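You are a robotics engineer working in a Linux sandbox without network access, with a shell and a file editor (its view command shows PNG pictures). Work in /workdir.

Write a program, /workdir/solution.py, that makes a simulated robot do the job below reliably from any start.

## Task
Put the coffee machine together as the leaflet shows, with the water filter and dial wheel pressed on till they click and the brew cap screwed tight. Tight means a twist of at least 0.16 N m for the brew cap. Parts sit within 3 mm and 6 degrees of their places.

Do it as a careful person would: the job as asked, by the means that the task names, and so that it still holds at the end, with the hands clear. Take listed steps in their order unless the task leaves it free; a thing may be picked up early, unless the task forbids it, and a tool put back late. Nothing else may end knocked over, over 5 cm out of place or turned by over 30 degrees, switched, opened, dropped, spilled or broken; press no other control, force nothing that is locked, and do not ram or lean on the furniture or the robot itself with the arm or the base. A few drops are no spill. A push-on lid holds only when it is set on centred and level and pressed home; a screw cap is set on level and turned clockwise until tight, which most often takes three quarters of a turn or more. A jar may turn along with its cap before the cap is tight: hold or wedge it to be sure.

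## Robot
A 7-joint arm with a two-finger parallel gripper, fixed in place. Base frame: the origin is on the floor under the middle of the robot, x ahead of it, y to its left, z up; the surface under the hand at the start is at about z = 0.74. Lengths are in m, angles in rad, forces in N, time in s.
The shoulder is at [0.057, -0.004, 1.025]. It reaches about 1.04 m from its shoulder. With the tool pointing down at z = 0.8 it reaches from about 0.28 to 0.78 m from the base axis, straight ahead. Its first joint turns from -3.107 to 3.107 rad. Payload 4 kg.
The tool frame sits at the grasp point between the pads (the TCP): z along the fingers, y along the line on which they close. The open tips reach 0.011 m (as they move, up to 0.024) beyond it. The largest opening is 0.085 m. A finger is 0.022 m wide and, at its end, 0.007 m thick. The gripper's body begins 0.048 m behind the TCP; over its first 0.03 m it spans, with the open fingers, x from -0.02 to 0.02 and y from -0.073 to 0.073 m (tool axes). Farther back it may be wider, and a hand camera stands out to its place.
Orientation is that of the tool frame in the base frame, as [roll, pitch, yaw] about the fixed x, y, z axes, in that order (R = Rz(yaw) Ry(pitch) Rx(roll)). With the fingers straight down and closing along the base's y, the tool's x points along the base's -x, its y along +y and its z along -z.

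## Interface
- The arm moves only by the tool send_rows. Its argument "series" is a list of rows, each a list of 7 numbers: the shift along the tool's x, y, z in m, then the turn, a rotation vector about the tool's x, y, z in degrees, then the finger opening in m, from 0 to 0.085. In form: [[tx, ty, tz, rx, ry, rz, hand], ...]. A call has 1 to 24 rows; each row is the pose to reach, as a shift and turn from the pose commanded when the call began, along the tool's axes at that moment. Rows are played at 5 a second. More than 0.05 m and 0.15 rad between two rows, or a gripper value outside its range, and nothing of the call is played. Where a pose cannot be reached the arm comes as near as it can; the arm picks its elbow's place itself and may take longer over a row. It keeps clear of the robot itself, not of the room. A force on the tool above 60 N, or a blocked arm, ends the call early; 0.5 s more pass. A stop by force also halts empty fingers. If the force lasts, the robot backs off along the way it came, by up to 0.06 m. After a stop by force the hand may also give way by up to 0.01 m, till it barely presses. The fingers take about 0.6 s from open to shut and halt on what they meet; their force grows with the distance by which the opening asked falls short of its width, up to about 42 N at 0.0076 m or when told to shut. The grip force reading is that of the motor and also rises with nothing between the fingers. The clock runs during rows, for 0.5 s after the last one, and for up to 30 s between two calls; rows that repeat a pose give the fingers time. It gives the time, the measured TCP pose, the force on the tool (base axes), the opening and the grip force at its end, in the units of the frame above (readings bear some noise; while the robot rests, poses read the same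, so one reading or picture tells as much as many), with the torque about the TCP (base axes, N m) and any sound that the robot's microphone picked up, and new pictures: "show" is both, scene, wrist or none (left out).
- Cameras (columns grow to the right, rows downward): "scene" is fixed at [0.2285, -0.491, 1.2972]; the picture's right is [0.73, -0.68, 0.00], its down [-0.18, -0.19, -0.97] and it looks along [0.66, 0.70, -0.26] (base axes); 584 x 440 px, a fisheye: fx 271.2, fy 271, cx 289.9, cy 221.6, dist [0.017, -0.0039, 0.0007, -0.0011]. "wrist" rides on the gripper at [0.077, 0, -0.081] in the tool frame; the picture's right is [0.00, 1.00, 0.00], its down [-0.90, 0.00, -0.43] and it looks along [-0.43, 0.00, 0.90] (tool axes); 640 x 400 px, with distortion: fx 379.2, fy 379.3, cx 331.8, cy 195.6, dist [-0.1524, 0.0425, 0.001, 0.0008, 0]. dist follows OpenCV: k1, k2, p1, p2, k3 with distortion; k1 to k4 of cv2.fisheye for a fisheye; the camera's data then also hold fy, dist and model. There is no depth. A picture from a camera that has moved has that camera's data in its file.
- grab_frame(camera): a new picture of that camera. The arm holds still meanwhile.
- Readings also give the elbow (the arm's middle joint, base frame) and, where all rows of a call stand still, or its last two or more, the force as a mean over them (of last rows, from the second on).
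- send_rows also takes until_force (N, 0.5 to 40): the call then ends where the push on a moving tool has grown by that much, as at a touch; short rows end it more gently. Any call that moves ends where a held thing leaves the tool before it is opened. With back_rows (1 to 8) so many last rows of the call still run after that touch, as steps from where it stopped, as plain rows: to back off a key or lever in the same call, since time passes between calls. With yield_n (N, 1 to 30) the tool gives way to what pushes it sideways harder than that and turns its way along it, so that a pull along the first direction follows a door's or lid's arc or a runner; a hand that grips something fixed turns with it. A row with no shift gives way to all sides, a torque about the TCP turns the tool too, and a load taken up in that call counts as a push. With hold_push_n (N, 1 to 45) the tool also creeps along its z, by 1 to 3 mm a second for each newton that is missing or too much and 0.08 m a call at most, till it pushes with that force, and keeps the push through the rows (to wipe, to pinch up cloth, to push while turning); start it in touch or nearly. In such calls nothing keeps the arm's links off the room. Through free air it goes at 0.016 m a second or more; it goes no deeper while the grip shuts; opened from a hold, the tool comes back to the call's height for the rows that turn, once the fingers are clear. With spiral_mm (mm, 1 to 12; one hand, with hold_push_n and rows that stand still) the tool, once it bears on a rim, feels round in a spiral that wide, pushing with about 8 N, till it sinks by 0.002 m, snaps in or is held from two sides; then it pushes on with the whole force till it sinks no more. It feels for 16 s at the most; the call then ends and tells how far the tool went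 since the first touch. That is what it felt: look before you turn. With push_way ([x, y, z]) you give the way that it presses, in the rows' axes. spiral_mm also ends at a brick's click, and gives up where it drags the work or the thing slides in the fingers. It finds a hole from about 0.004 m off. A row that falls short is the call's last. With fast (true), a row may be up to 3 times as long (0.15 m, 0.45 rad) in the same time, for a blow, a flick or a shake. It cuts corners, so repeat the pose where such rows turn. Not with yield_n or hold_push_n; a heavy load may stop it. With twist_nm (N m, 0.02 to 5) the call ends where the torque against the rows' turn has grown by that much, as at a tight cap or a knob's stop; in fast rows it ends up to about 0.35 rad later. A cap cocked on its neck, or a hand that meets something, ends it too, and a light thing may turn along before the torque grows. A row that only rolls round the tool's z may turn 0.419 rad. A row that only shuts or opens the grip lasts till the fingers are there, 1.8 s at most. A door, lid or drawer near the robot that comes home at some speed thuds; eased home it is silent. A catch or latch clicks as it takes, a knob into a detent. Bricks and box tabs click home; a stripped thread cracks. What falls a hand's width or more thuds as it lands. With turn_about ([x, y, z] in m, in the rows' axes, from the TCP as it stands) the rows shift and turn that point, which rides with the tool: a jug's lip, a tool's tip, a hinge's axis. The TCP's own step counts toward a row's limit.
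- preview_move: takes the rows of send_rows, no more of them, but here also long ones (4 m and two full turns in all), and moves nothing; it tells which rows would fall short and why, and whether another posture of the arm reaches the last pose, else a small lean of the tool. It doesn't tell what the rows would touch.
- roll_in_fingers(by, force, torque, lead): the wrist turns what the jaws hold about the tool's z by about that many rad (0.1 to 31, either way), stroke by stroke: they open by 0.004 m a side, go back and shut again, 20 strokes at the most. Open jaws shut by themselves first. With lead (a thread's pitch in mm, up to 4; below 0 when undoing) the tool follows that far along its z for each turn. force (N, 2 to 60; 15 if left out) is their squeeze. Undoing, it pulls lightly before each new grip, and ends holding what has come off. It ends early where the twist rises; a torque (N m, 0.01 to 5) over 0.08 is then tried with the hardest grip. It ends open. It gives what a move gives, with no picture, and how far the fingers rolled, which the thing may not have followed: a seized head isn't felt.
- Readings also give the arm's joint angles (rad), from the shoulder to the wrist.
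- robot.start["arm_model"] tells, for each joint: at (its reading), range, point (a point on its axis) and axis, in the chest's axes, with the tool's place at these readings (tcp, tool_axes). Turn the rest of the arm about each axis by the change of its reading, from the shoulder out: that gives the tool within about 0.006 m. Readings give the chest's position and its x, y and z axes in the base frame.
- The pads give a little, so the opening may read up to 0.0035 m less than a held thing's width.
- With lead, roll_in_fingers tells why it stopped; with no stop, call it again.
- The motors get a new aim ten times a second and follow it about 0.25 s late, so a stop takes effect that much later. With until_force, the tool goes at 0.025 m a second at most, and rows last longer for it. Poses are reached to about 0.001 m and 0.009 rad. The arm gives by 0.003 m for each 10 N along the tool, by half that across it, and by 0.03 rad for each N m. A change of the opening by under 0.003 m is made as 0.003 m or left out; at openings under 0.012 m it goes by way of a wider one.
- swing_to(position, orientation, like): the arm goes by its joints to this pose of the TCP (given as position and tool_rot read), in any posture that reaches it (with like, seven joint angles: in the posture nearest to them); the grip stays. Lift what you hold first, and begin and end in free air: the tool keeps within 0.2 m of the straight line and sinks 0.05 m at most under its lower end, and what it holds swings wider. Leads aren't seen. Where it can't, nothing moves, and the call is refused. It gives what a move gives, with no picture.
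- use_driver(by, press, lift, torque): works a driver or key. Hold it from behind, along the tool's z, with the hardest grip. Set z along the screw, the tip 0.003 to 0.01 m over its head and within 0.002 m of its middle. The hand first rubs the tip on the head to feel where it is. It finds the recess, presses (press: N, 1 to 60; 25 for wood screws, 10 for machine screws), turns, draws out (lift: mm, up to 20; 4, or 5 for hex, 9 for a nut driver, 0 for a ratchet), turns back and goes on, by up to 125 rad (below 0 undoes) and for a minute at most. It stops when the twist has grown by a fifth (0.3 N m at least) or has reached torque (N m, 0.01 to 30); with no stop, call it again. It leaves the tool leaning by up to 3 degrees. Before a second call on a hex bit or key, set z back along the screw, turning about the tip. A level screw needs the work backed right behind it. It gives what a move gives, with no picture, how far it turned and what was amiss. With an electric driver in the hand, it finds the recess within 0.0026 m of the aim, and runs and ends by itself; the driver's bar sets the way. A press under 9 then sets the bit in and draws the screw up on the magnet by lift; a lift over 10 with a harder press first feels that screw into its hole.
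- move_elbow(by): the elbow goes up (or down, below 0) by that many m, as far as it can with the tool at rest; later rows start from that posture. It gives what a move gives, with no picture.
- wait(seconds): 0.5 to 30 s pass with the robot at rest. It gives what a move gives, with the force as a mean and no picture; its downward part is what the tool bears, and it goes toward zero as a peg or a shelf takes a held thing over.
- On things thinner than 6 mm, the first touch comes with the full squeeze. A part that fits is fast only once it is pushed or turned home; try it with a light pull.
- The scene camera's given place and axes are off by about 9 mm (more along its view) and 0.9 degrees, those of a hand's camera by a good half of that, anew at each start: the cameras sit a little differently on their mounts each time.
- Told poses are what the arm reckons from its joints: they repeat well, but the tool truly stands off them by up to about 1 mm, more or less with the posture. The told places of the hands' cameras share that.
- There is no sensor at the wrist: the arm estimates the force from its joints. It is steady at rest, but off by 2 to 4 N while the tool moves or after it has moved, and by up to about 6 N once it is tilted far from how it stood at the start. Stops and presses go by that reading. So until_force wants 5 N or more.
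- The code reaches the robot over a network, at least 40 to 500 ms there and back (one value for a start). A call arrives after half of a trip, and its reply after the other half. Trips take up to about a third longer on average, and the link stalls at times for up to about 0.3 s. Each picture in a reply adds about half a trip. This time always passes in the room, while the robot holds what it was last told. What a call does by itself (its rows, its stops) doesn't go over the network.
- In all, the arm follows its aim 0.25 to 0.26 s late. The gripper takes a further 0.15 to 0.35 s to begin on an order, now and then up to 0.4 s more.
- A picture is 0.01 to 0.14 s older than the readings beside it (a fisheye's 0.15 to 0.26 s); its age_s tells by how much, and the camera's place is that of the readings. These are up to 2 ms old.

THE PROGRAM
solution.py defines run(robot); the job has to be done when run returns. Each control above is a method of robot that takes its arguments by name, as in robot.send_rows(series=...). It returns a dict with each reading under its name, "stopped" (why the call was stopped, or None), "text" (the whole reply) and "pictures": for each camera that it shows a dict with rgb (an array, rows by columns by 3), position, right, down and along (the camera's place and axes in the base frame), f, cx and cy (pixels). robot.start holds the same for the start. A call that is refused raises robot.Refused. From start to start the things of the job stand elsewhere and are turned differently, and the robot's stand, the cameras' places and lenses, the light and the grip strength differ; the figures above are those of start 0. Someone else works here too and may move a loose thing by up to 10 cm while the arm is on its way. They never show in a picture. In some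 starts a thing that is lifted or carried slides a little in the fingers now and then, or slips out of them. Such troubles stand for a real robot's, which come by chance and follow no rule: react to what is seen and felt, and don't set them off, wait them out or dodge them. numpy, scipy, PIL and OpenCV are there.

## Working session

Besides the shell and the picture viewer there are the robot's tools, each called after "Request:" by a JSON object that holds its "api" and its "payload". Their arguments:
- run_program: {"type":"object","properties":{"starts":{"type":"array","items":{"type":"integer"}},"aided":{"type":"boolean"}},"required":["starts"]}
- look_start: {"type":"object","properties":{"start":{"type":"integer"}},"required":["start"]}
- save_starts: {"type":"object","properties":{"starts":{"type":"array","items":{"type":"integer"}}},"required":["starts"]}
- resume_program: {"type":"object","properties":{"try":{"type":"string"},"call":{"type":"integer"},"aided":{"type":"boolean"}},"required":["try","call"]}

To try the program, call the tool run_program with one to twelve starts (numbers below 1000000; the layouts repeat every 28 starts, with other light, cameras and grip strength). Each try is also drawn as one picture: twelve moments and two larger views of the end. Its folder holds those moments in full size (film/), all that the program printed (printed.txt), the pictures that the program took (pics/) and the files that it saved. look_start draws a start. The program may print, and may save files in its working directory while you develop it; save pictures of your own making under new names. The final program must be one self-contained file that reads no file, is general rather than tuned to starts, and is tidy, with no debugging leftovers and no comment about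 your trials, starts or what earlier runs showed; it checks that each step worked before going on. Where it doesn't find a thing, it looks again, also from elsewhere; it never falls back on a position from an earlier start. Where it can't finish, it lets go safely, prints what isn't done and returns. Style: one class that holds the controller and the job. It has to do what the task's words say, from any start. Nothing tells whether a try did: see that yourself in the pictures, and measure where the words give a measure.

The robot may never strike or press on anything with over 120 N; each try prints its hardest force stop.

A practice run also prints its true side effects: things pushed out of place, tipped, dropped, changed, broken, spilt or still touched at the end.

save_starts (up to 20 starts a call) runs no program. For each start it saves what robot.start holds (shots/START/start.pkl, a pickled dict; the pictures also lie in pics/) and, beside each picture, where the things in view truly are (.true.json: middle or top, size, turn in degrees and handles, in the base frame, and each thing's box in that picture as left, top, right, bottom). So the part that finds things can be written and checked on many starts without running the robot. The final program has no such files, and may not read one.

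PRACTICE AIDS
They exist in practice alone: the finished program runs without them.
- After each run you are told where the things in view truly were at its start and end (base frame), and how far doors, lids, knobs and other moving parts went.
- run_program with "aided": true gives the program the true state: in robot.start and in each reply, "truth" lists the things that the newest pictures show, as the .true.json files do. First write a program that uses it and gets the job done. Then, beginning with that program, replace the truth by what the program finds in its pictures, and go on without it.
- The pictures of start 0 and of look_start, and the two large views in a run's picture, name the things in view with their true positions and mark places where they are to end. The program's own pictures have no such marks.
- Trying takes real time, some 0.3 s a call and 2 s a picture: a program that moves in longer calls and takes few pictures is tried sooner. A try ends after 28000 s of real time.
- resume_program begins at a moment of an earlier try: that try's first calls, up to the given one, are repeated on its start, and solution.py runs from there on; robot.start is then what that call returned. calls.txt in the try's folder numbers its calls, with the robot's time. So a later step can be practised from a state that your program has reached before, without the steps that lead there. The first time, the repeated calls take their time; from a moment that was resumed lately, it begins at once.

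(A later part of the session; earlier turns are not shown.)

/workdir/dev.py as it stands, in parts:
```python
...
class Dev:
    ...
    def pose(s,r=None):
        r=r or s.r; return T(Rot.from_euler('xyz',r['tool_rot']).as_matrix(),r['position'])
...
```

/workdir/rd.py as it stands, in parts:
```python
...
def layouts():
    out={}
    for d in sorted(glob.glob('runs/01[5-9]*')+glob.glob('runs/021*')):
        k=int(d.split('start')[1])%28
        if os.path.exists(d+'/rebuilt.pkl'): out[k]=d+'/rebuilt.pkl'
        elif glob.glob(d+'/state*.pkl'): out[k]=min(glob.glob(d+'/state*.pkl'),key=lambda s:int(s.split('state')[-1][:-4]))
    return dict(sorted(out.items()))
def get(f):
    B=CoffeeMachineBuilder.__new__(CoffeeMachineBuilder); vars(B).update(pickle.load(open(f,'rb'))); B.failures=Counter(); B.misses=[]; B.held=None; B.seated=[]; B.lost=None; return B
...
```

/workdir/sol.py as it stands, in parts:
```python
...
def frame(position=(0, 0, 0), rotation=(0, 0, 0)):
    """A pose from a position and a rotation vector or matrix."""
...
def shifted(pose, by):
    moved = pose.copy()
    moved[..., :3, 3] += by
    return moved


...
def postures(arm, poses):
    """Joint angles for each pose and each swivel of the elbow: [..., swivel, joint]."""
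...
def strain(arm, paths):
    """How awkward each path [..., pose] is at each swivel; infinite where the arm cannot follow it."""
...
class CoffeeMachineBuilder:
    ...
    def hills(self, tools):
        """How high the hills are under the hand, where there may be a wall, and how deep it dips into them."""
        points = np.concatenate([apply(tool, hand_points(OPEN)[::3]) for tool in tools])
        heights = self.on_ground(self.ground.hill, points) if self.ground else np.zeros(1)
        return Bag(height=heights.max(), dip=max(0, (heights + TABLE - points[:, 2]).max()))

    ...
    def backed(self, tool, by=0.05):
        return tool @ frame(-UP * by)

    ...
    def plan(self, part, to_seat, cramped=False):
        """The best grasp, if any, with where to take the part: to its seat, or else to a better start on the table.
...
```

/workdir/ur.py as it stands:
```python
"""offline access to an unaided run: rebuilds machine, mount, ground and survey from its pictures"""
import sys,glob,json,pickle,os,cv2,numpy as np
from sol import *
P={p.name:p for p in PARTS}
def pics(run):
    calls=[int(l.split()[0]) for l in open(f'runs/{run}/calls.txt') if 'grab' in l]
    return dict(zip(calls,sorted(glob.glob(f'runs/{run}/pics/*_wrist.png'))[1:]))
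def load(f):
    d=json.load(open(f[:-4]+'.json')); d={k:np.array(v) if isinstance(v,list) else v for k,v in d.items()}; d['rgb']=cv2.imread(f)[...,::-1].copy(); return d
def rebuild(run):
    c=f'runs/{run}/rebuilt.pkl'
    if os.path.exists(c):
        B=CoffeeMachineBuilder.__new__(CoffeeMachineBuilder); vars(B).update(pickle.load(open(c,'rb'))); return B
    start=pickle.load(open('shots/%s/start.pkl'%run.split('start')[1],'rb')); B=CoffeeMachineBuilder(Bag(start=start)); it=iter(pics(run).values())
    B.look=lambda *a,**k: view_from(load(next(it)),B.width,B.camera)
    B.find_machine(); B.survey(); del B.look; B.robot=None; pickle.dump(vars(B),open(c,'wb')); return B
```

```bash
cd /workdir; awk '/DONE brew cap/{p=1} p' runs/035_start304/log.txt | cut -c1-200
```

```text
1041  2475 DONE brew cap TRUE c[-53 70 161] exp[-52 70 161] ft[135 187] yaw-25 tilt0
1049  2491 located coffee spout [385 -389 740] up0 err[0.5 -0.7 0.0] yaw-0.2 tilt0 e0.78 c0.97
1059  2507 picked width 78.0 force 21.7
1059  2507   road n40 29 26 26 25 25 25 25 25 26 27 28 27 26 20
1063  2518   load same [-0.0 0.0] t-0.1 e0.73>0.72 err[-0.4 -0.8 2.4] yaw70.9 tilt90
1064  2521   > send_rows stopped=stopped in row 13: the force on the tool changed by as much  {} F [-1.2, -2.7, 0.8] at [0.364, -0.3893, 0.7643]
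1064  2521   advance short 5.4 off [0.6 -0.6 5.4] F [-1.2 -2.7 0.8]
1064  2521   letgo at [-69.1 -301.2 -103.4][8.9 -89.9 9.0] F [-1.2 -2.7 0.8]
1066  2524 TIPPED coffee spout 1 [-1.0 -0.2 0.0]
1074  2540 located coffee spout [396 -381 752] up90 err[0.8 -0.1 0.1] yaw0.7 tilt90 e0.68 c0.97
1084  2554 picked width 78.0 force 21.3
1084  2554   road n14 29 25 25 25 25
1087  2558   load same [0.1 -0.1] t-0.2 e0.75>0.75 err[-0.3 -0.1 0.3] yaw-18.8 tilt90
1088  2562   > send_rows stopped=stopped in row 14: the force on the tool changed by as much  {} F [-0.4, -0.6, -1.3] at [0.3915, -0.3788, 0.766]
1088  2562   advance short 3.3 off [-0.2 -0.2 3.3] F [-0.4 -0.6 -1.3]
1088  2562   letgo at [-63.5 -318.8 -105.6][-49.7 -79.8 -49.7] F [-0.4 -0.6 -1.3]
1090  2565 TIPPED coffee spout 1 [-0.5 0.9 0.0]
1090  2565 == STATE coffee spout
1097  2584   SEEK [396 -386 752] up90 e0.67 c0.99 r0.61 true [395 -385 752] 90  22s
1108  2628   SEEK [396 -386 752] up90 e0.73 c0.92 r0.62 true [395 -385 752] 90  15s
1108  2628 located coffee spout [403 -400 752] up90 err[0.5 -1.1 0.1] yaw1.1 tilt90 e0.73 c0.92
1108  2628 plan w78 lean-60 at[0 0 23] g2.1 s1.9 t2.2 STAGE 3s
1119  2667 picked width 78.0 force 21.9
1119  2667   road n57 29 25 25 25 25 25 25 25 25 25 25 25 25 25 25 25 26 26 27
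1123  2681   > send_rows stopped=stopped in row 10: the arm was blocked (forearm on something {'the forearm leant on something, up to 68 N': '', 'hardest press of base, trunk or arm so far': '67 N', '
1123  2681 !! TROUBLE the hand met something in move < go < set_aside
1123  2681   road n33 37 25 25 25 25 25 25 25 25 25 25
1125  2684   > send_rows stopped=stopped in row 5: the arm was blocked (forearm on something  {'the forearm leant on something, up to 61 N': '', 'hardest press of base, trunk or arm so far': '67 N', '
1125  2684 !! TROUBLE the hand met something in move < go < set_aside
1125  2684   road n31 32 25 25 25 25 25 25 25 25 25 20
1127  2690   > send_rows stopped=None {'the forearm leant on something, up to 60 N': '', 'hardest press of base, trunk or arm so far': '67 N', 'stops so far': 2} F [-0.8, 2.0, -2.5] at [0.4064, -0.397
1128  2691   > send_rows stopped=stopped in row 2: the arm was blocked (forearm on something  {'the forearm leant on something, up to 53 N': '', 'hardest press of base, trunk or arm so far': '67 N', '
1128  2691 !! TROUBLE the hand met something in move < go < set_aside
1128  2691   road n30 31 25 25 25 25 25 25 25 25 25
1130  2697   > send_rows stopped=None {'the forearm leant on something, up to 37 N': '', 'hardest press of base, trunk or arm so far': '67 N', 'stops so far': 3} F [-0.5, -0.1, -1.6] at [0.4084, -0.39
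1131  2699   > send_rows stopped=None {'the forearm leant on something, up to 53 N': '', 'hardest press of base, trunk or arm so far': '67 N', 'stops so far': 3} F [-1.6, -0.5, -2.1] at [0.4218, -0.38
1132  2699   load same [0.6 -0.5] t0.2 e0.81>0.79 err[0.7 0.6 -1.3] yaw-0.3 tilt0
1133  2701   > send_rows stopped=None {'the forearm leant on something, up to 22 N': '', 'hardest press of base, trunk or arm so far': '67 N', 'stops so far': 3} F [-0.2, 1.1, -2.3] at [0.4184, -0.392
1134  2702   > send_rows stopped=None {'the forearm leant on something, up to 9 N': '', 'hardest press of base, trunk or arm so far': '67 N', 'stops so far': 3} F [0.0, 0.7, -3.2] at [0.4183, -0.3921,
1135  2703   > send_rows stopped=None {'the forearm leant on something, up to 8 N': '', 'hardest press of base, trunk or arm so far': '67 N', 'stops so far': 3} F [-1.1, 0.9, -2.6] at [0.4195, -0.3921
1136  2706   > send_rows stopped=None {'the forearm leant on something, up to 57 N': '', 'hardest press of base, trunk or arm so far': '67 N', 'stops so far': 3} F [0.5, 0.9, -1.4] at [0.4221, -0.3939
1136  2706   advance short 6.1 off [3.1 -1.6 6.1] F [0.5 0.9 -1.4]
1136  2706   letgo at [-52.1 -321.1 -115.1][-0.1 -1.5 38.1] F [0.5 0.9 -1.4]
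1137  2708   > send_rows stopped=None {'the forearm leant on something, up to 62 N': '', 'hardest press of base, trunk or arm so far': '67 N', 'stops so far': 3} F [-0.9, 0.6, 0.1] at [0.4225, -0.3942
1138  2710   > send_rows stopped=None {'the forearm leant on something, up to 62 N': '', 'hardest press of base, trunk or arm so far': '67 N', 'stops so far': 3} F [0.5, -0.6, -1.8] at [0.4522, -0.364
1139  2712   > send_rows stopped=None {'the forearm leant on something, up to 13 N': '', 'hardest press of base, trunk or arm so far': '67 N', 'stops so far': 3} F [-1.0, 0.6, -1.1] at [0.4537, -0.363
1140  2720   > swing_to stopped=None {'hardest press of base, trunk or arm so far': '67 N', 'stops so far': 3} F [0.1, 0.5, -1.0] at [0.4808, -0.3415, 1.0071]
1141  2721   > send_rows stopped=None {'hardest press of base, trunk or arm so far': '67 N', 'stops so far': 3} F [-0.1, 0.4, -0.8] at [0.4814, -0.3411, 0.9225]
1143  2723   > send_rows stopped=None {'hardest press of base, trunk or arm so far': '67 N', 'stops so far': 3} F [0.7, 0.6, -0.9] at [0.482, -0.3408, 1.0074]
1144  2726   > swing_to stopped=None {'hardest press of base, trunk or arm so far': '67 N', 'stops so far': 3} F [0.5, -0.1, -2.4] at [0.3569, -0.3969, 1.0069]
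1145  2727   > send_rows stopped=None {'hardest press of base, trunk or arm so far': '67 N', 'stops so far': 3} F [-0.8, -0.6, -1.0] at [0.3582, -0.3967, 0.9587]
1146  2727 located coffee spout [418 -403 740] up0 err[0.5 -1.2 0.0] yaw0.5 tilt0 e0.78 c0.92
1146  2727 plan w24 lean-0 at[0 24 23] g0.6 s0.0 t0.6 1s
1147  2730   > send_rows stopped=None {'hardest press of base, trunk or arm so far': '67 N', 'stops so far': 3} F [-0.8, -0.5, -0.9] at [0.3582, -0.3967, 0.9591]
1148  2732   > send_rows stopped=None {'hardest press of base, trunk or arm so far': '67 N', 'stops so far': 3} F [-1.4, -1.8, -0.6] at [0.3576, -0.3967, 1.0073]
1149  2736   > swing_to stopped=None {'hardest press of base, trunk or arm so far': '67 N', 'stops so far': 3} F [-0.5, -0.8, -2.1] at [0.4036, -0.384, 1.0072]
1150  2738   > send_rows stopped=None {'hardest press of base, trunk or arm so far': '67 N', 'stops so far': 3} F [0.4, -1.0, -0.3] at [0.4021, -0.3833, 0.8368]
1152  2739   > send_rows stopped=None {'hardest press of base, trunk or arm so far': '67 N', 'stops so far': 3} F [-1.3, -0.4, -1.0] at [0.4018, -0.3857, 0.8279]
1153  2742   > send_rows stopped=None {'hardest press of base, trunk or arm so far': '67 N', 'stops so far': 3} F [0.5, -0.7, -0.7] at [0.402, -0.3838, 0.7871]
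1154  2743   > send_rows stopped=None {'hardest press of base, trunk or arm so far': '67 N', 'stops so far': 3} F [-0.2, -0.1, 0.0] at [0.4021, -0.3844, 0.788]
1155  2744   > send_rows stopped=None {'hardest press of base, trunk or arm so far': '67 N', 'stops so far': 3} F [0.0, -0.1, 0.1] at [0.4021, -0.3844, 0.788]
1157  2747   > send_rows stopped=None {'hardest press of base, trunk or arm so far': '67 N', 'stops so far': 3} F [0.4, -1.4, -2.8] at [0.4021, -0.3844, 0.8185]
1157  2747 picked width 24.0 force 22.2
1157  2747   road n22 30 25 25 25 43 72 160 153
1159  2753   > send_rows stopped=None {'hardest press of base, trunk or arm so far': '67 N', 'stops so far': 3} F [0.5, -2.2, -1.3] at [0.4564, -0.0555, 0.9482]
1160  2754   > send_rows stopped=None {'hardest press of base, trunk or arm so far': '67 N', 'stops so far': 3} F [0.4, 0.0, -1.6] at [0.4558, -0.055, 0.941]
1161  2754   load same [0.1 -0.3] t0.0 e0.67>0.66 err[0.5 0.2 -0.0] yaw0.6 tilt0
1161  2754 !! TROUBLE the machine is not where it was in see_machine < see_machine < insert
1161  2754   road n35 159 159 42 25 25 25 25 25 67 73 145 327
1163  2761   > send_rows stopped=None {'hardest press of base, trunk or arm so far': '67 N', 'stops so far': 3} F [-0.1, -0.4, -1.7] at [0.5315, -0.2263, 0.8129]
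1164  2766   > send_rows stopped=None {'hardest press of base, trunk or arm so far': '67 N', 'stops so far': 3} F [-0.3, -0.9, -1.3] at [0.5165, -0.0181, 1.1149]
1165  2767   > send_rows stopped=None {'hardest press of base, trunk or arm so far': '67 N', 'stops so far': 3} F [-0.3, -0.2, -1.9] at [0.5158, -0.0187, 1.1157]
1166  2767   road n21 326 160 80 74 74 74 327
1168  2773   > send_rows stopped=None {'hardest press of base, trunk or arm so far': '67 N', 'stops so far': 3} F [0.2, -0.5, -1.7] at [0.5641, -0.0754, 0.8628]
1169  2776   > send_rows stopped=None {'hardest press of base, trunk or arm so far': '67 N', 'stops so far': 3} F [-0.8, -1.0, -1.8] at [0.533, -0.048, 1.1155]
1170  2776   road n16 326 74 74 80 159 327
1172  2782   > send_rows stopped=None {'hardest press of base, trunk or arm so far': '67 N', 'stops so far': 3} F [0.8, -2.1, -2.2] at [0.5487, -0.0703, 0.9762]
1173  2784   > send_rows stopped=None {'hardest press of base, trunk or arm so far': '67 N', 'stops so far': 3} F [-0.2, -2.1, -1.3] at [0.5084, -0.0705, 1.1155]
1174  2784 REMEASURED [5.4 74.4 0.0][0.0 0.0 2.1]
1174  2784   road n21 326 41 25 25 25 25 25
1176  2792   > send_rows stopped=None {'hardest press of base, trunk or arm so far': '67 N', 'stops so far': 3} F [0.2, 0.5, -1.0] at [0.4982, -0.2911, 0.8139]
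1177  2794   > send_rows stopped=None {'hardest press of base, trunk or arm so far': '67 N', 'stops so far': 3} F [-0.4, -0.4, -0.6] at [0.4103, -0.3772, 0.8085]
1178  2794   load same [-0.1 0.0] t-0.1 e0.68>0.68 err[0.3 -1.0 -0.6] yaw0.4 tilt1
1179  2795   > send_rows stopped=None {'hardest press of base, trunk or arm so far': '67 N', 'stops so far': 3} F [-0.6, -0.7, -1.7] at [0.4103, -0.3756, 0.808]
1180  2798   > send_rows stopped=stopped in row 13: the force on the tool changed by as much  {'hardest press of base, trunk or arm so far': '67 N', 'stops so far': 3} F [-0.6, 0.8, -1.0] at [0.4097, 
1180  2798   advance short 2.9 off [-0.3 0.1 2.9] F [-0.6 0.8 -1.0]
1180  2798   letgo at [-77.3 -389.6 -118.0][-0.2 -0.1 -3.9] F [-0.6 0.8 -1.0]
1181  2800   > send_rows stopped=None {'hardest press of base, trunk or arm so far': '67 N', 'stops so far': 3} F [-0.6, 0.5, -1.3] at [0.4097, -0.376, 0.7879]
1182  2801   > send_rows stopped=None {'hardest press of base, trunk or arm so far': '67 N', 'stops so far': 3} F [-0.7, -0.4, -1.4] at [0.4102, -0.3757, 0.8378]
1183  2803   > send_rows stopped=None {'hardest press of base, trunk or arm so far': '67 N', 'stops so far': 3} F [-0.7, -0.5, -1.4] at [0.4102, -0.3756, 0.8377]
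1184  2805   > send_rows stopped=None {'hardest press of base, trunk or arm so far': '67 N', 'stops so far': 3} F [0.1, -1.3, -0.6] at [0.4103, -0.3763, 1.0074]
1185  2808   > swing_to stopped=None {'hardest press of base, trunk or arm so far': '67 N', 'stops so far': 3} F [0.0, -1.6, -0.3] at [0.3179, -0.3986, 1.007]
1186  2810   > send_rows stopped=None {'hardest press of base, trunk or arm so far': '67 N', 'stops so far': 3} F [-0.9, -2.2, -0.4] at [0.3173, -0.3985, 0.9225]
1188  2811   > send_rows stopped=None {'hardest press of base, trunk or arm so far': '67 N', 'stops so far': 3} F [-1.0, -1.5, -0.8] at [0.3169, -0.3982, 1.0074]
1189  2815   > swing_to stopped=None {'hardest press of base, trunk or arm so far': '67 N', 'stops so far': 3} F [0.3, -0.9, -1.6] at [0.4309, -0.3515, 1.007]
1190  2816   > send_rows stopped=None {'hardest press of base, trunk or arm so far': '67 N', 'stops so far': 3} F [-0.2, -0.3, -1.0] at [0.4307, -0.3513, 0.9592]
1191  2816 located coffee spout [410 -400 740] up0 err[0.0 0.1 0.0] yaw0.0 tilt0 e0.83 c0.97
1191  2816 plan w24 lean-0 at[0 24 23] g0.6 s0.0 t0.6 2s
1192  2819   > send_rows stopped=None {'hardest press of base, trunk or arm so far': '67 N', 'stops so far': 3} F [0.0, -0.4, -0.9] at [0.4307, -0.3514, 0.9595]
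1193  2820   > send_rows stopped=None {'hardest press of base, trunk or arm so far': '67 N', 'stops so far': 3} F [-0.4, -1.2, -1.2] at [0.4307, -0.3516, 1.0067]
1194  2832   > swing_to stopped=None {'hardest press of base, trunk or arm so far': '67 N', 'stops so far': 3} F [-0.9, -2.1, -0.4] at [0.4099, -0.3755, 1.0072]
1195  2834   > send_rows stopped=None {'hardest press of base, trunk or arm so far': '67 N', 'stops so far': 3} F [0.1, 0.7, -0.7] at [0.4104, -0.3757, 0.8369]
1197  2836   > send_rows stopped=None {'hardest press of base, trunk or arm so far': '67 N', 'stops so far': 3} F [-1.2, -0.8, -0.2] at [0.4104, -0.3772, 0.8278]
1198  2838   > send_rows stopped=None {'hardest press of base, trunk or arm so far': '67 N', 'stops so far': 3} F [-0.2, -0.1, -0.1] at [0.4103, -0.3761, 0.7873]
1199  2839   > send_rows stopped=None {'hardest press of base, trunk or arm so far': '67 N', 'stops so far': 3} F [-0.6, 0.0, -0.5] at [0.4107, -0.3765, 0.7878]
1200  2840   > send_rows stopped=None {'hardest press of base, trunk or arm so far': '67 N', 'stops so far': 3} F [0.1, 0.0, -0.5] at [0.4107, -0.3765, 0.7876]
1201  2842   > send_rows stopped=None {'hardest press of base, trunk or arm so far': '67 N', 'stops so far': 3} F [-0.3, -0.7, -1.3] at [0.4099, -0.3778, 0.7874]
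1202  2844   > send_rows stopped=None {'hardest press of base, trunk or arm so far': '67 N', 'stops so far': 3} F [-0.3, -0.7, -1.4] at [0.4099, -0.3777, 0.7873]
1204  2846   > send_rows stopped=None {'hardest press of base, trunk or arm so far': '67 N', 'stops so far': 3} F [0.2, -1.5, -2.0] at [0.4099, -0.3773, 0.8176]
1204  2846 picked width 24.0 force 21.9
1204  2846   road n21 29 25 25 25 67 72 160
1206  2852   > send_rows stopped=None {'hardest press of base, trunk or arm so far': '67 N', 'stops so far': 3} F [-0.7, 0.5, -0.9] at [0.46, 0.0179, 0.9395]
1207  2853   > send_rows stopped=None {'hardest press of base, trunk or arm so far': '67 N', 'stops so far': 3} F [-0.4, 0.0, -1.5] at [0.4594, 0.0168, 0.9392]
1208  2853   load same [0.1 -0.3] t-0.1 e0.47>0.48 err[0.0 -1.5 0.0] yaw-0.3 tilt0
1208  2853   machine seen [0.7 -0.5 0.7][0.1 0.1 -0.1] e0.79 n214 
1209  2854   > send_rows stopped=None {'hardest press of base, trunk or arm so far': '67 N', 'stops so far': 3} F [0.6, -0.7, -0.7] at [0.4603, 0.0168, 0.9262]
1210  2857   > send_rows stopped=None {'hardest press of base, trunk or arm so far': '67 N', 'stops so far': 3} F [-0.6, -1.6, 3.0] at [0.4599, 0.0162, 0.9063]
1210  2857   advance short 0.4 off [-0.4 -0.3 0.4] F [-0.6 -1.6 3.0]
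1211  2857   load same [0.2 -0.4] t-0.1 e0.45>0.46 err[0.3 -0.9 -0.1] yaw-0.3 tilt0
1211  2857   letgo at [0.3 -0.6 0.9][0.3 0.1 -0.1] F [-0.6 -1.6 3.0]
1212  2859   > send_rows stopped=None {'hardest press of base, trunk or arm so far': '67 N', 'stops so far': 3} F [-1.2, -1.0, -0.1] at [0.4599, 0.0164, 0.9055]
1213  2861   > send_rows stopped=None {'hardest press of base, trunk or arm so far': '67 N', 'stops so far': 3} F [-0.2, -0.5, -1.3] at [0.4601, 0.0159, 0.9553]
1214  2863   > send_rows stopped=None {'hardest press of base, trunk or arm so far': '67 N', 'stops so far': 3} F [-0.3, -0.6, -1.2] at [0.4601, 0.0159, 0.9552]
1215  2863   machine seen [0.5 -0.5 0.5][0.1 0.1 -0.1] e0.79 n226 
1215  2863   check coffee spout [0.2 -0.5 0.4] [2.1 -0.0 -0.1] e0.51 c0.78 n215 calls2 True TRUE c[-52 -34 134] exp[-52 -33 134] ft[116 153] yaw0 tilt4
1215  2863 DONE coffee spout TRUE c[-52 -34 134] exp[-52 -33 134] ft[116 153] yaw0 tilt4
1216  2865   > send_rows stopped=None {'hardest press of base, trunk or arm so far': '67 N', 'stops so far': 3} F [-0.1, -0.6, -2.0] at [0.4599, 0.0164, 1.007]
```

```bash
cd /workdir; tail -8 runs/035_start87317/log.txt | cut -c1-200; for r in 87317 304 300 346; do echo == $r; grep -E 'TIPPED|TIP |TROUBLE|DONE|FAILED|NOT FOUND|plan NONE' runs/035_start$r/log.txt | sed -E 's/TRUE.*//; s/ in [a-z_]+ < .*//' | awk '{n=$1; $1="";$2=""; printf "%s%s |", n, $0} /DONE/{print ""}' | cut -c1-420; done
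```

```text
 537  1298   check water tank [0.0 0.7 -0.3] [0.1 0.4 0.1] e0.78 c0.53 n608 calls2 True TRUE c[59 72 64] exp[59 72 65] ft[7 122] yaw-180 tilt0
 537  1298 DONE water tank TRUE c[59 72 64] exp[59 72 65] ft[7 122] yaw-180 tilt0
 538  1300   > send_rows stopped=None {'out of reach, approached as far as the arm can': 'row 2 (row 2: joint 6 at its end (1 is at the shoulder); short by 0.006 m and 0.017 rad)'} F [0.6, 1.6, -0.2] 
 545  1311 located water filter [682 362 758] up90 err[-0.5 0.1 0.0] tilt90 e0.74 c0.94
 556  1329   > send_rows stopped=stopped in row 4: the held thing left the tool; the commande {} F [-0.2, 0.3, -0.3] at [0.5935, 0.3722, 0.795]
 556  1329 !! TROUBLE it slipped out of the fingers in take < follow < pick
 556  1329 TIP trouble
 556  1329 == STATE water filter
== 87317
61  TIPPED capsule bin 1 [1.0 -0.1 0.0] |88  TIPPED capsule bin 2 [0.0 0.0 -1.0] |195  DONE capsule bin |
225  TIPPED drip cup 1 [-0.8 0.6 0.0] |251  TIPPED drip cup 2 [-0.0 0.0 -1.0] |351  DONE drip cup |
389  DONE drip grid |
417  TIPPED dial wheel 1 [-0.8 -0.5 0.0] |426  TIP none dial wheel 2 |469  DONE dial wheel |
492  TIPPED water tank 1 [-0.2 -1.0 0.0] |500  TIP none water tank 1 |537  DONE water tank |
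556  !! TROUBLE it slipped out of the fingers |556  TIP trouble |
== 304
65  TIPPED capsule bin 1 [0.6 0.8 0.0] |73  TIP none capsule bin 2 |141  DONE capsule bin |
155  !! TROUBLE it is no longer where it was |155  TIP trouble |197  DONE drip cup |
241  DONE drip grid |
269  TIPPED dial wheel 1 [0.0 1.0 0.0] |296  TIPPED dial wheel 1 [0.7 0.8 0.0] |373  DONE dial wheel |
399  TIPPED water tank 1 [-0.0 -1.0 0.0] |426  TIPPED water tank 1 [0.6 0.8 0.0] |466  DONE water tank |
496  TIPPED water filter 1 [0.9 -0.5 0.0] |524  TIPPED water filter 1 [-1.0 -0.2 0.0] |601  DONE water filter |
640  DONE tank lid |
665  TIPPED brew chamber 1 [0.6 0.8 0.0] |692  TIPPED brew chamber 1 [0.9 0.5 0.0] |760  DONE brew chamber |
788  TIPPED coffee capsule 1 [1.0 0.1 0.0] |817  TIPPED coffee capsule 2 [0.0 0.0 -1.0] |914  DONE coffee capsule |
939  TIPPED brew cap 1 [0.4 0.9 0.0] |966  TIPPED brew cap 1 [-0.8 -0.6 0.0] |1041  DONE brew cap |
1066  TIPPED coffee spout 1 [-1.0 -0.2 0.0] |1090  TIPPED coffee spout 1 [-0.5 0.9 0.0] |1123  !! TROUBLE the hand met something |1125  !! TROUBLE the hand met something |1128  !! TROUBLE the hand met something |1161  !! TROUBLE the machine is not where it was |1215  DONE coffee spout |
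== 300
50  !! TROUBLE the hand met something |50  TIP trouble |101  DONE capsule bin |
131  TIPPED drip cup 1 [-1.0 -0.1 0.0] |158  TIPPED drip cup 1 [0.9 0.3 0.0] |188  !! TROUBLE the fingers missed it |212  !! TROUBLE the fingers missed it |280  DONE drip cup |
325  DONE drip grid |
351  TIPPED dial wheel 1 [-1.0 -0.1 0.0] |382  TIPPED dial wheel 1 [0.8 0.6 0.0] |455  DONE dial wheel |
478  TIPPED water tank 1 [-0.7 0.7 0.0] |503  TIPPED water tank 1 [1.0 -0.1 0.0] |574  !! TROUBLE it would not go in |609  DONE water tank |
638  TIPPED water filter 1 [-0.1 1.0 0.0] |669  TIPPED water filter 1 [1.0 0.1 0.0] |738  DONE water filter |
782  DONE tank lid |
811  TIPPED brew chamber 1 [1.0 0.2 0.0] |836  TIPPED brew chamber 1 [-0.9 0.4 0.0] |905  DONE brew chamber |
934  TIPPED coffee capsule 1 [-0.9 -0.4 0.0] |960  TIPPED coffee capsule 1 [-1.0 -0.2 0.0] |1028  DONE coffee capsule |
1054  TIPPED brew cap 1 [0.8 0.5 0.0] |1083  TIPPED brew cap 2 [0.0 0.0 -1.0] |1124  DONE brew cap |
1153  TIPPED coffee spout 1 [0.8 -0.6 0.0] |1181  TIPPED coffee spout 1 [-1.0 -0.3 0.0] |1248  DONE coffee spout |
== 346
61  TIPPED capsule bin 1 [-0.1 -1.0 0.0] |91  TIPPED capsule bin 1 [0.4 0.9 0.0] |114  !! TROUBLE it is no longer where it was |202  !! TROUBLE it has slid in the fingers |250  DONE capsule bin |
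282  TIPPED drip cup 1 [0.3 -1.0 0.0] |311  TIPPED drip cup 1 [0.4 -0.9 0.0] |357  !! TROUBLE it would not go in |397  !! TROUBLE it has slid in the fingers |441  DONE drip cup |
476  !! TROUBLE it has slid in the fingers |524  DONE drip grid |
556  TIPPED dial wheel 1 [-0.9 -0.4 0.0] |584  TIPPED dial wheel 2 [-0.0 0.0 -1.0] |623  !! TROUBLE the hand met something |654  DONE dial wheel |
679  TIPPED water tank 1 [-1.0 -0.2 0.0] |705  TIPPED water tank 1 [-1.0 0.2 0.0] |746  DONE water tank |
770  TIPPED water filter 1 [1.0 -0.2 0.0] |795  TIPPED water filter 1 [-0.3 1.0 0.0] |852  !! TROUBLE it has slid in the fingers |890  DONE water filter |
934  DONE tank lid |
964  TIPPED brew chamber 1 [-1.0 0.1 0.0] |991  TIPPED brew chamber 1 [-0.4 0.9 0.0] |1024  !! TROUBLE it slipped out of the fingers |1100  DONE brew chamber |
1130  TIPPED coffee capsule 1 [-0.6 -0.8 0.0] |1161  TIPPED coffee capsule 2 [-0.0 -0.0 -1.0] |1225  !! TROUBLE it slipped out of the fingers |1305  DONE coffee capsule |
1333  TIPPED brew cap 1 [0.9 0.5 0.0] |1366  TIPPED brew cap 2 [-0.0 0.0 -1.0] |1471  DONE brew cap |
1500  TIPPED coffee spout 1 [-0.5 -0.9 0.0] |1508  TIP none coffee spout 2 |1539  !! TROUBLE it slipped out of the fingers |1585  DONE coffee spout |
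```

```bash
cd /workdir; grep -A12 -E '^#1123 ' runs/035_start304/replies.txt | cut -c1-420 | head -24; grep -lE 'leant on' runs/*/replies.txt; sed -n '1121,1124p' runs/035_start304/calls.txt; ls runs/035_start304/film | head -30; ls runs/035_start304/view11[0-4]*; python3 - <<'E'
import pickle
d=pickle.load(open('/workdir/runs/035_start304/state1090.pkl','rb')); print(d['arm'])
E
grep -hE 'DONE coffee spout' runs/*/log.txt | grep -o 'tilt[0-9]*' | sort | uniq -c
```

```text
#1123 send_rows {'series': '10 rows last [-0.016, 0.0297, 0.0398, -6.4354, 5.7527, 38.5851, 0.0]'}
t: 2681.3
position: [0.4253, -0.3953, 0.8085]
tool_rot: [-3.14, -1.014, -2.437]
force: [-0.8, -0.8, -2.0]
moment: [-0.02, -0.26, -0.11]
width: 0.078
grasp_force: 21.5
joint angles: [0.15, 1.616, 1.517, 1.225, -0.579, 1.354, -1.515]
elbow: [0.477, 0.0511, 0.9989]
joints allow a turn about the tool's z of: [1.745, -5.585]
the forearm leant on something, up to 68 N
chest position: [0.0, 0.0001, 1.0247]
runs/035_start304/replies.txt
runs/035_start346/replies.txt
1121 2673.6 s send_rows
1122 2678.9 s send_rows
1123 2681.3 s send_rows
1124 2682.4 s preview_move
00_0s.png
01_57s.png
02_130s.png
03_275s.png
04_431s.png
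05_697s.png
06_954s.png
07_1240s.png
08_1531s.png
09_1884s.png
10_2331s.png
11_2865s.png
runs/035_start304/view1100.pkl
runs/035_start304/view1104.pkl
runs/035_start304/view1108.pkl
runs/035_start304/view111.pkl
runs/035_start304/view1113.pkl
runs/035_start304/view1118.pkl
runs/035_start304/view1132.pkl
runs/035_start304/view1142.pkl
runs/035_start304/view1146.pkl
namespace(shoulder=array([6.0000e-02, 1.0000e-04, 1.0247e+00]), upper=np.float64(0.42070600185878027), fore=np.float64(0.3144542097030981), hand=np.float64(0.3095002100160838), limits=array([[-3.05433,  3.05433],
       [-2.19911,  2.19911],
       [-3.05433,  3.05433],
       [ 0.09   ,  2.53073],
       [-3.05433,  3.05433],
       [-2.04204,  2.04204],
       [-3.05433,  3.05433]]))
     26 tilt4
```

```bash
cd /workdir; awk '$1>=43&&$1<=52' runs/035_start300/log.txt | cut -c1-200; echo; awk '$1>=176&&$1<=214' runs/035_start300/log.txt | cut -c1-170; echo;  awk '$1>=555&&$1<=590' runs/035_start300/log.txt | cut -c1-170; echo; awk '$1>=600&&$1<=636' runs/035_start346/log.txt | cut -c1-200; echo; awk '$1>=330&&$1<=372' runs/035_start346/log.txt | cut -c1-170
```

```text
  49   114   > send_rows stopped=stopped in row 6: the force on the tool changed by as much a {} F [-0.9, 0.5, 2.0] at [0.3204, 0.4004, 0.8091]
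  50   116   > send_rows stopped=stopped in row 3: the force on the tool changed by as much a {} F [-0.1, 0.7, 2.5] at [0.321, 0.4011, 0.8091]
  50   116 !! TROUBLE the hand met something in move < pick < pick
  50   116 TIP trouble
  50   116 == STATE capsule bin

 176   463   SEEK [591 246 769] up90 e0.76 c0.99 r0.69 true [591 246 769] 90  19s
 176   463 located drip cup [605 251 769] up90 err[-0.5 0.0 0.1] yaw0.2 tilt90 e0.76 c0.99
 176   463 plan w3 lean45 at[0 39 24] g2.1 s2.4 t1.7 3s
 188   516 !! TROUBLE the fingers missed it in pick < pick < bring
 201   544   SEEK [600 249 769] up90 e0.78 c0.97 r0.56 true [601 248 769] 90  19s
 201   544 located drip cup [615 252 769] up90 err[-1.2 1.2 0.1] yaw-0.2 tilt90 e0.78 c0.97
 201   544 plan w3 lean45 at[-3 39 21] g1.8 s1.8 t2.1 2s
 212   596 !! TROUBLE the fingers missed it in pick < pick < bring

 556  1400 picked width 58.5 force 33.2
 556  1400   road n30 29 30 29 28 27 26 44 35 42 43
 560  1410   load same [1.1 1.2] t2.2 e0.57>0.57 err[-1.5 0.2 2.0] yaw-0.2 tilt2
 560  1410   machine seen [0.2 -0.6 -0.4][-0.0 -0.1 0.2] e0.51 n594 
 563  1416   > send_rows stopped=stopped in row 8: the force on the tool changed by as much a {} F [-2.1, -2.2, 0.5] at [0.5414, -0.0272, 0.8519]
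 563  1416   advance short 2.9 off [-0.1 0.0 2.9] F [-2.1 -2.2 0.5]
 564  1433   > send_rows stopped=None {'the tool went since the first touch': [0.0005, -0.0007, -0.0002]} F [-2.2, -3.0, 6.5] at [0.5419, -0.0274, 0.8518]
 565  1434   press 9 {'spiral_mm': 4} moved [0.3 0.0 -0.1] F [-1.2 -2.8 4.3] fast False
 566  1435   advance short 2.7 off [0.4 0.1 2.7] F [-1.6 -3.4 10.5]
 568  1437   load same [1.2 1.4] t2.4 e0.59>0.76 err[-0.1 1.3 1.7] yaw-0.6 tilt1
 568  1437   machine seen [-0.2 -0.6 -0.6][-0.0 -0.0 -0.0] e0.55 n572 
 570  1442   > send_rows stopped=stopped in row 8: the force on the tool changed by as much a {} F [-1.0, -2.6, 0.7] at [0.5411, -0.027, 0.8519]
 570  1442   advance short 2.6 off [-0.1 0.0 2.6] F [-1.0 -2.6 0.7]
 571  1459   > send_rows stopped=None {'the tool went since the first touch': [0.0007, -0.0019, 0.0005]} F [3.5, 6.3, 7.1] at [0.5421, -0.0293, 0.8522]
 572  1460   press 9 {'spiral_mm': 4} moved [0.3 -3.0 0.6] F [3.5 5.1 3.6] fast False
 573  1461   advance short 2.9 off [0.4 0.4 2.9] F [3.0 5.6 10.8]
 574  1464 !! TROUBLE it would not go in in insert < bring < bring
 574  1464   road n18 41 40 37 26 25 25
 577  1469   load SLID [0.8 1.8] t2.3 e0.36>0.57 err[0.8 0.5 0.6] yaw-0.1 tilt1
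 579  1474   > send_rows stopped=stopped in row 13: the force on the tool changed by as much  {} F [-0.5, 0.8, -0.8] at [0.5225, -0.3435, 0.8456]
 579  1474   advance short 4.9 off [0.5 -0.6 4.9] F [-0.5 0.8 -0.8]
 579  1474   letgo at [320.1 34.0 -5.3][0.3 -0.2 118.1] F [-0.5 0.8 -0.8]
 589  1493   SEEK [528 -341 797] up0 e0.60 c0.97 r0.58 true [529 -342 797] 0  20s
 589  1493 located water tank [528 -341 740] up0 err[-0.7 1.2 0.4] yaw-0.1 tilt0 e0.60 c0.97
 589  1493 plan w58 lean-0 at[0 -0 82] g0.0 s0.0 t0.1 0s

 603  1374   SEEK [621 19 750] up180 e0.63 c0.99 r0.58 true [620 21 750] 180  6s
 603  1374 located dial wheel [621 19 759] up180 err[1.0 -1.8 -0.5] tilt180 e0.63 c0.99
 603  1374 plan w32 lean135 at[0 0 8] g0.6 s2.3 t1.5 STAGE 3s
 616  1415 picked width 32.0 force 30.5
 616  1415   road n28 29 26 26 25 25 25 25 25 25 20
 620  1423   load same [-0.1 -0.1] t0.1 e0.53>0.53 err[-0.2 -0.2 1.7] tilt90
 621  1426   > send_rows stopped=stopped in row 12: the force on the tool changed by as much  {} F [0.4, -0.2, 1.6] at [0.6234, 0.0028, 0.7753]
 621  1426   advance short 4.7 off [0.5 0.1 4.7] F [0.4 -0.2 1.6]
 621  1426   letgo at [359.2 -12.0 -12.2][49.7 -93.3 -93.3] F [0.4 -0.2 1.6]
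 623  1430   > send_rows stopped=stopped in row 4: the arm was blocked (hand on something out {'the wrist leant on something, up to 67 N': '', 'hardest press of base, trunk or arm so far': '67 N', 'st
 623  1430 !! TROUBLE the hand met something in move < let_go < let_go
 624  1432   > send_rows stopped=None {'hardest press of base, trunk or arm so far': '67 N', 'stops so far': 1} F [1.4, -0.5, 0.3] at [0.6093, 0.0077, 0.7825]
 625  1435   > send_rows stopped=None {'hardest press of base, trunk or arm so far': '67 N', 'stops so far': 1} F [0.2, 0.8, -0.7] at [0.609, 0.0078, 0.9654]
 626  1441   > swing_to stopped=None {'hardest press of base, trunk or arm so far': '67 N', 'stops so far': 1} F [0.8, -1.7, -0.8] at [0.6175, 0.1109, 0.9647]
 627  1442   > send_rows stopped=None {'hardest press of base, trunk or arm so far': '67 N', 'stops so far': 1} F [-0.1, -1.5, 0.3] at [0.6177, 0.1108, 0.917]
 629  1444   > send_rows stopped=None {'hardest press of base, trunk or arm so far': '67 N', 'stops so far': 1} F [0.8, -0.8, -0.3] at [0.618, 0.1114, 0.9651]
 630  1447   > swing_to stopped=None {'hardest press of base, trunk or arm so far': '67 N', 'stops so far': 1} F [1.0, -0.5, 0.2] at [0.5867, -0.0138, 0.9648]
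 631  1448   > send_rows stopped=None {'hardest press of base, trunk or arm so far': '67 N', 'stops so far': 1} F [1.0, -0.5, 0.9] at [0.5858, -0.0139, 0.9546]
 632  1448 located dial wheel [618 11 758] up90 err[0.5 0.4 1.8] tilt90 e0.25 c0.98
 632  1448 plan w32 lean30 at[0 0 8] g0.6 s3.2 t1.9 4s
 633  1454   > send_rows stopped=None {'hardest press of base, trunk or arm so far': '67 N', 'stops so far': 1} F [1.5, -0.1, 0.8] at [0.5858, -0.0139, 0.9549]
 634  1455   > send_rows stopped=None {'hardest press of base, trunk or arm so far': '67 N', 'stops so far': 1} F [-0.5, 0.6, 0.0] at [0.5869, -0.0137, 0.9647]
 635  1466   > swing_to stopped=None {'hardest press of base, trunk or arm so far': '67 N', 'stops so far': 1} F [0.6, -3.3, -0.4] at [0.6055, 0.0817, 0.9649]
 636  1468   > send_rows stopped=None {'hardest press of base, trunk or arm so far': '67 N', 'stops so far': 1} F [2.1, -4.0, 1.1] at [0.6058, 0.0822, 0.7947]

 339   766 picked width 2.9 force 25.0
 339   766   road n59 30 25 26 32 57 59 54 38 31 26 26 25 25 26 25 25 77 77 75 42
 344   784   load same [0.5 0.7] t1.3 e0.47>0.54 err[0.4 0.2 2.4] yaw-0.3 tilt1
 344   784   machine seen [-2.1 1.5 0.5][-0.0 0.0 0.0] e0.42 n250 
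 346   789   advance short 2.0 off [-0.3 -1.3 2.0] F [-0.4 -4.7 8.8]
 347   789   load SLID [-1.6 -3.3] t0.2 e0.10>0.29 err[0.5 -1.3 3.5] yaw-0.6 tilt5
 349   793   load same [2.1 3.2] t0.9 e0.10>0.53 err[0.5 0.2 2.2] yaw0.0 tilt0
 349   793   machine seen [-1.8 1.3 0.5][-0.0 -0.0 0.0] e0.40 n244 
 352   799   > send_rows stopped=stopped in row 8: the force on the tool changed by as much a {} F [0.3, -1.0, 1.8] at [0.2588, 0.3371, 0.792]
 352   799   advance short 2.3 off [-0.9 -0.3 2.3] F [0.3 -1.0 1.8]
 353   816   > send_rows stopped=None {'the tool went since the first touch': [0.0002, -0.0013, -0.001]} F [0.9, 3.2, 7.9] at [0.2591, 0.3354, 0.791]
 354   817   press 9 {'spiral_mm': 4} moved [0.3 -1.7 -0.9] F [0.9 3.4 3.8] fast False
 355   818   advance short 1.3 off [0.0 0.0 1.3] F [0.4 2.8 8.1]
 356   818   load SLID [0.1 -1.0] t2.1 e0.30>0.45 err[0.1 0.1 2.1] yaw-0.3 tilt1
 357   822 !! TROUBLE it would not go in in insert < bring < bring
 357   822   road n28 41 71 75 72 25 25 25 25 25 20
 361   832   load SLID [0.6 0.5] t0.5 e0.69>0.71 err[0.8 0.2 3.2] yaw0.1 tilt2
 365   839   > send_rows stopped=stopped in row 12: the force on the tool changed by as much  {} F [0.8, 0.0, 1.0] at [0.1058, 0.6134, 0.7848]
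 365   839   advance short 7.0 off [0.3 -0.2 7.0] F [0.8 0.0 1.0]
 365   839   letgo at [-297.2 7.7 -3.3][0.0 0.1 46.5] F [0.8 0.0 1.0]
 372   848 REFUSED swing_to it found no way there; nothing moved {'position': [0.059, 0.543, 0.965], 'like': [1.717, 0.493, 0.0, 1.525, 0.314, 0.964, -1.122], 'orientatio
```

```bash
cd /workdir; grep -A18 -E '^#623 ' runs/035_start346/replies.txt | cut -c1-420 | head -19; grep -A16 -E '^#112[0-2] ' runs/035_start304/replies.txt | grep -E '^#|joint angles|elbow|posit.*\[0\.[1-9]|row|Row' | cut -c1-300; grep -A16 -E '^#1119 ' runs/035_start304/replies.txt | grep -E '^#|joint angles|elbow' | cut -c1-200; python3 - <<'E'
import re,glob,numpy as np
for f in sorted(glob.glob('/workdir/runs/0[23]*/replies.txt')):
    z=[float(m) for m in re.findall(r'elbow: \[[^,]*,[^,]*, ([0-9.]*)\]',open(f).read())]
    if z and min(z)<1.15: print(f.split('/')[3],min(z),sum(np.array(z)<1.15),len(z))
E
```

```text
#623 send_rows {'series': '7 rows last [0.0, 0.0, -0.05, -0.0, 0.0, -0.0, 0.041]'}
t: 1430.3
position: [0.6092, 0.0078, 0.7825]
tool_rot: [3.112, 0.798, -1.414]
force: [1.4, -0.3, 0.1]
moment: [0.14, -0.1, 0.42]
width: 0.0407
grasp_force: 0.0
joint angles: [-0.122, 1.189, 0.499, 1.114, -1.051, 1.627, -0.592]
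elbow: [0.4479, -0.054, 1.1791]
joints allow a turn about the tool's z of: [2.443, -4.712]
the wrist leant on something, up to 67 N
chest position: [-0.0001, 0.0, 1.0247]
chest axes: [[1.0, 0.0, 0.0], [0.0, 1.0, 0.0], [0.0, 0.0, 1.0]]
hardest press of base, trunk or arm so far: 67 N
stops so far: 1
stopped in row 4: the arm was blocked (hand on something outside); the commanded pose is now the measured one
#624 send_rows {'series': '3 rows last [0.0, 0.0, 0.0, 0.0, 0.0, 0.0, 0.085]'}
t: 1432.3
#1120 preview_move {'series': '24 rows last [-0.014, 0.0187, 0.0357, -52.3038, -116.223, 195.1299, 0.0]'}
every row is in reach
#1121 send_rows {'series': '24 rows last [-0.0523, 0.0616, 0.0199, 24.5146, -14.0883, 93.8364, 0.0]'}
position: [0.4689, -0.3948, 0.8033]
joint angles: [-0.059, 0.965, 0.745, 1.573, -0.072, 0.667, 0.855]
elbow: [0.4071, -0.028, 1.2609]
#1122 send_rows {'series': '24 rows last [-0.0043, 0.0004, -0.0066, -26.4535, -14.593, 107.5264, 0.0]'}
position: [0.4669, -0.3916, 0.8106]
joint angles: [0.134, 1.487, 1.363, 1.175, -0.475, 1.288, -0.93]
elbow: [0.4771, 0.0461, 1.0539]
#1123 send_rows {'series': '10 rows last [-0.016, 0.0297, 0.0398, -6.4354, 5.7527, 38.5851, 0.0]'}
position: [0.4253, -0.3953, 0.8085]
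#1119 send_rows {'series': '7 rows last [-0.0148, 0.0, -0.0259, 0.0, -0.0, -0.0, 0.0]', 'until_force': 15}
joint angles: [-0.391, 0.688, 0.504, 2.197, 0.628, -0.227, 2.128]
elbow: [0.307, -0.1081, 1.3481]
#1120 preview_move {'series': '24 rows last [-0.014, 0.0187, 0.0357, -52.3038, -116.223, 195.1299, 0.0]'}
#1121 send_rows {'series': '24 rows last [-0.0523, 0.0616, 0.0199, 24.5146, -14.0883, 93.8364, 0.0]'}
024_start46 1.13 11 338
024_start49 1.131 6 363
024_start50 1.0801 5 491
024_start54 1.12 2 409
024_start58 1.138 5 322
024_start62 1.1098 14 584
025_start101 1.113 13 963
025_start102 1.128 20 667
025_start108 1.119 5 715
025_start110 1.1091 7 705
033_start199 1.014 8 331
033_start314 1.1419 2 372
033_start320 1.1471 2 366
033_start333 1.147 3 322
035_start300 0.964 46 941
035_start304 0.9801 50 907
035_start346 1.0969 21 1179
035_start87317 1.0771 26 404
```

View /workdir/runs/035_start346/film/11_3733s.png

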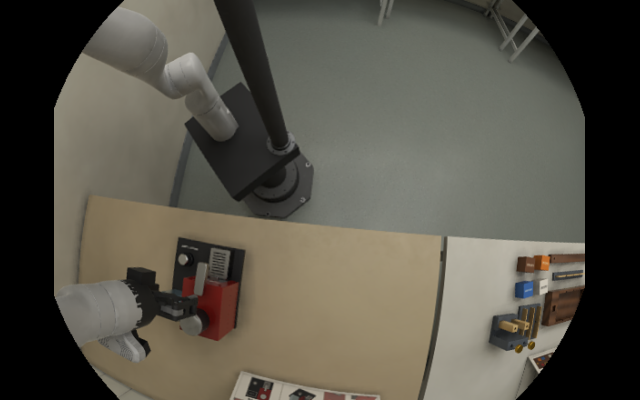

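```bash
cd /workdir; cat > t31.py <<'E'
from rd import *
import re
B=get('runs/035_start346/state584.pkl'); arm=B.arm
def T(p,r): return frame(p,Rotation.from_euler('xyz',r).as_matrix())
t=T([0.6092, 0.0078, 0.7825],[3.112, 0.798, -1.414]); print('346',B.hills([t]),B.hills([B.backed(t,.03)]))
for f in sorted(glob.glob('runs/0[23][3-5]*/replies.txt')+glob.glob('runs/018*/replies.txt')):
    out=[]
    for blk in open(f).read().split('\n#')[1:]:
        g=lambda k:np.array(eval(re.search('\n'+k+r': (\[.*?\])',blk).group(1)))
        if 'joint angles' not in blk: continue
        q=g('joint angles'); tool=T(g('position'),g('tool_rot')); e=g('elbow'); w=tool[:3,3]-arm.hand*tool[:3,2]
        top=arm.shoulder[2]+arm.upper*np.cos(postures(arm,tool)[0][1])
        if top-e[2]>.14: out.append('%s%s:%.2f/%.2f/w%.2f%s'%(blk.split()[0],blk.split()[1][1],top-e[2],e[2],w[2],'' if strain(arm,tool[None]).min()<np.inf else '!'))
    if out: print(f.split('/')[1],len(out),*out[:5])
E
OMP_NUM_THREADS=1 timeout 300 python3 t31.py; grep -c 'NOROAD' runs/03[35]*/log.txt
```

```text
346 namespace(height=np.float32(0.12588075), dip=0) namespace(height=np.float32(0.14705852), dip=0)
033_start199 8 251e:0.18/1.03/w0.97 252e:0.18/1.03/w0.96 254e:0.18/1.02/w0.96 255e:0.17/1.01/w0.94 256e:0.17/1.01/w0.94
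035_start300 8 992e:0.18/0.99/w0.95 993e:0.18/0.98/w0.94 995e:0.18/0.98/w0.94 996e:0.18/0.96/w0.92 997e:0.18/0.96/w0.92
035_start304 14 1122e:0.15/1.05/w1.00 1123e:0.19/1.00/w0.97 1125e:0.17/1.00/w0.97 1127e:0.15/0.98/w0.94 1128e:0.16/0.98/w0.94
runs/033_start199/log.txt:0
runs/033_start203/log.txt:0
runs/033_start307/log.txt:0
runs/033_start314/log.txt:0
runs/033_start320/log.txt:0
runs/033_start332/log.txt:0
runs/033_start333/log.txt:0
runs/033_start87317/log.txt:0
runs/035_start300/log.txt:0
runs/035_start304/log.txt:0
runs/035_start346/log.txt:0
runs/035_start87317/log.txt:0
```

```bash
cd /workdir; cat > t32.py <<'E'
from rd import *
L=layouts()
for k,f in L.items():
    if not os.path.exists(f'plans/{k}.pkl'): continue
    B=get(f); out=[]
    for r in pickle.load(open(f'plans/{k}.pkl','rb')):
        for tag,s in (('s',r.plan.source),('t' if r.plan.direct else 'g',r.plan.target)):
            tool=s.pose@r.plan.grasp.pose; path=[shifted(tool,o) for o in s.way]; path.append(B.backed(path[-1]))
            h=B.hills(path).height
            if h>.06: out.append('%s.%s:%.2f/%.0f'%(r.name.split()[1],tag,h,np.arccos(-tool[2,2])/DEG))
    print(k,*out)
E
OMP_NUM_THREADS=1 timeout 300 python3 t32.py; awk '$1>=240&&$1<=262' runs/033_start199/log.txt | cut -c1-150
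```

```text
0
1
3
4
5
7
8
9
10
11 filter.s:0.07/45
12 filter.g:0.08/60
13
14
15
16
17
18
19
20
21
22
23 filter.g:0.15/60
24
25
26
27
 248   544 picked width 36.0 force 38.9
 248   544   road n49 30 25 25 25 25 25 25 25 25 25 25 25 25 25 25 25 20
 253   558   load same [-0.3 0.3] t-0.1 e0.72>0.73 err[0.9 0.2 0.5] tilt1
 255   562   > send_rows stopped=stopped in row 13: the force on the tool changed by as much  {} F [-1.5, -3.5, 4.4] at [0.5349, 0.1239, 0.7867]
 255   562   advance short 3.5 off [-0.8 -0.6 3.5] F [-1.5 -3.5 4.4]
 255   562   letgo at [261.2 -144.9 -10.5][0.2 -0.3 62.4] F [-1.5 -3.5 4.4]
```

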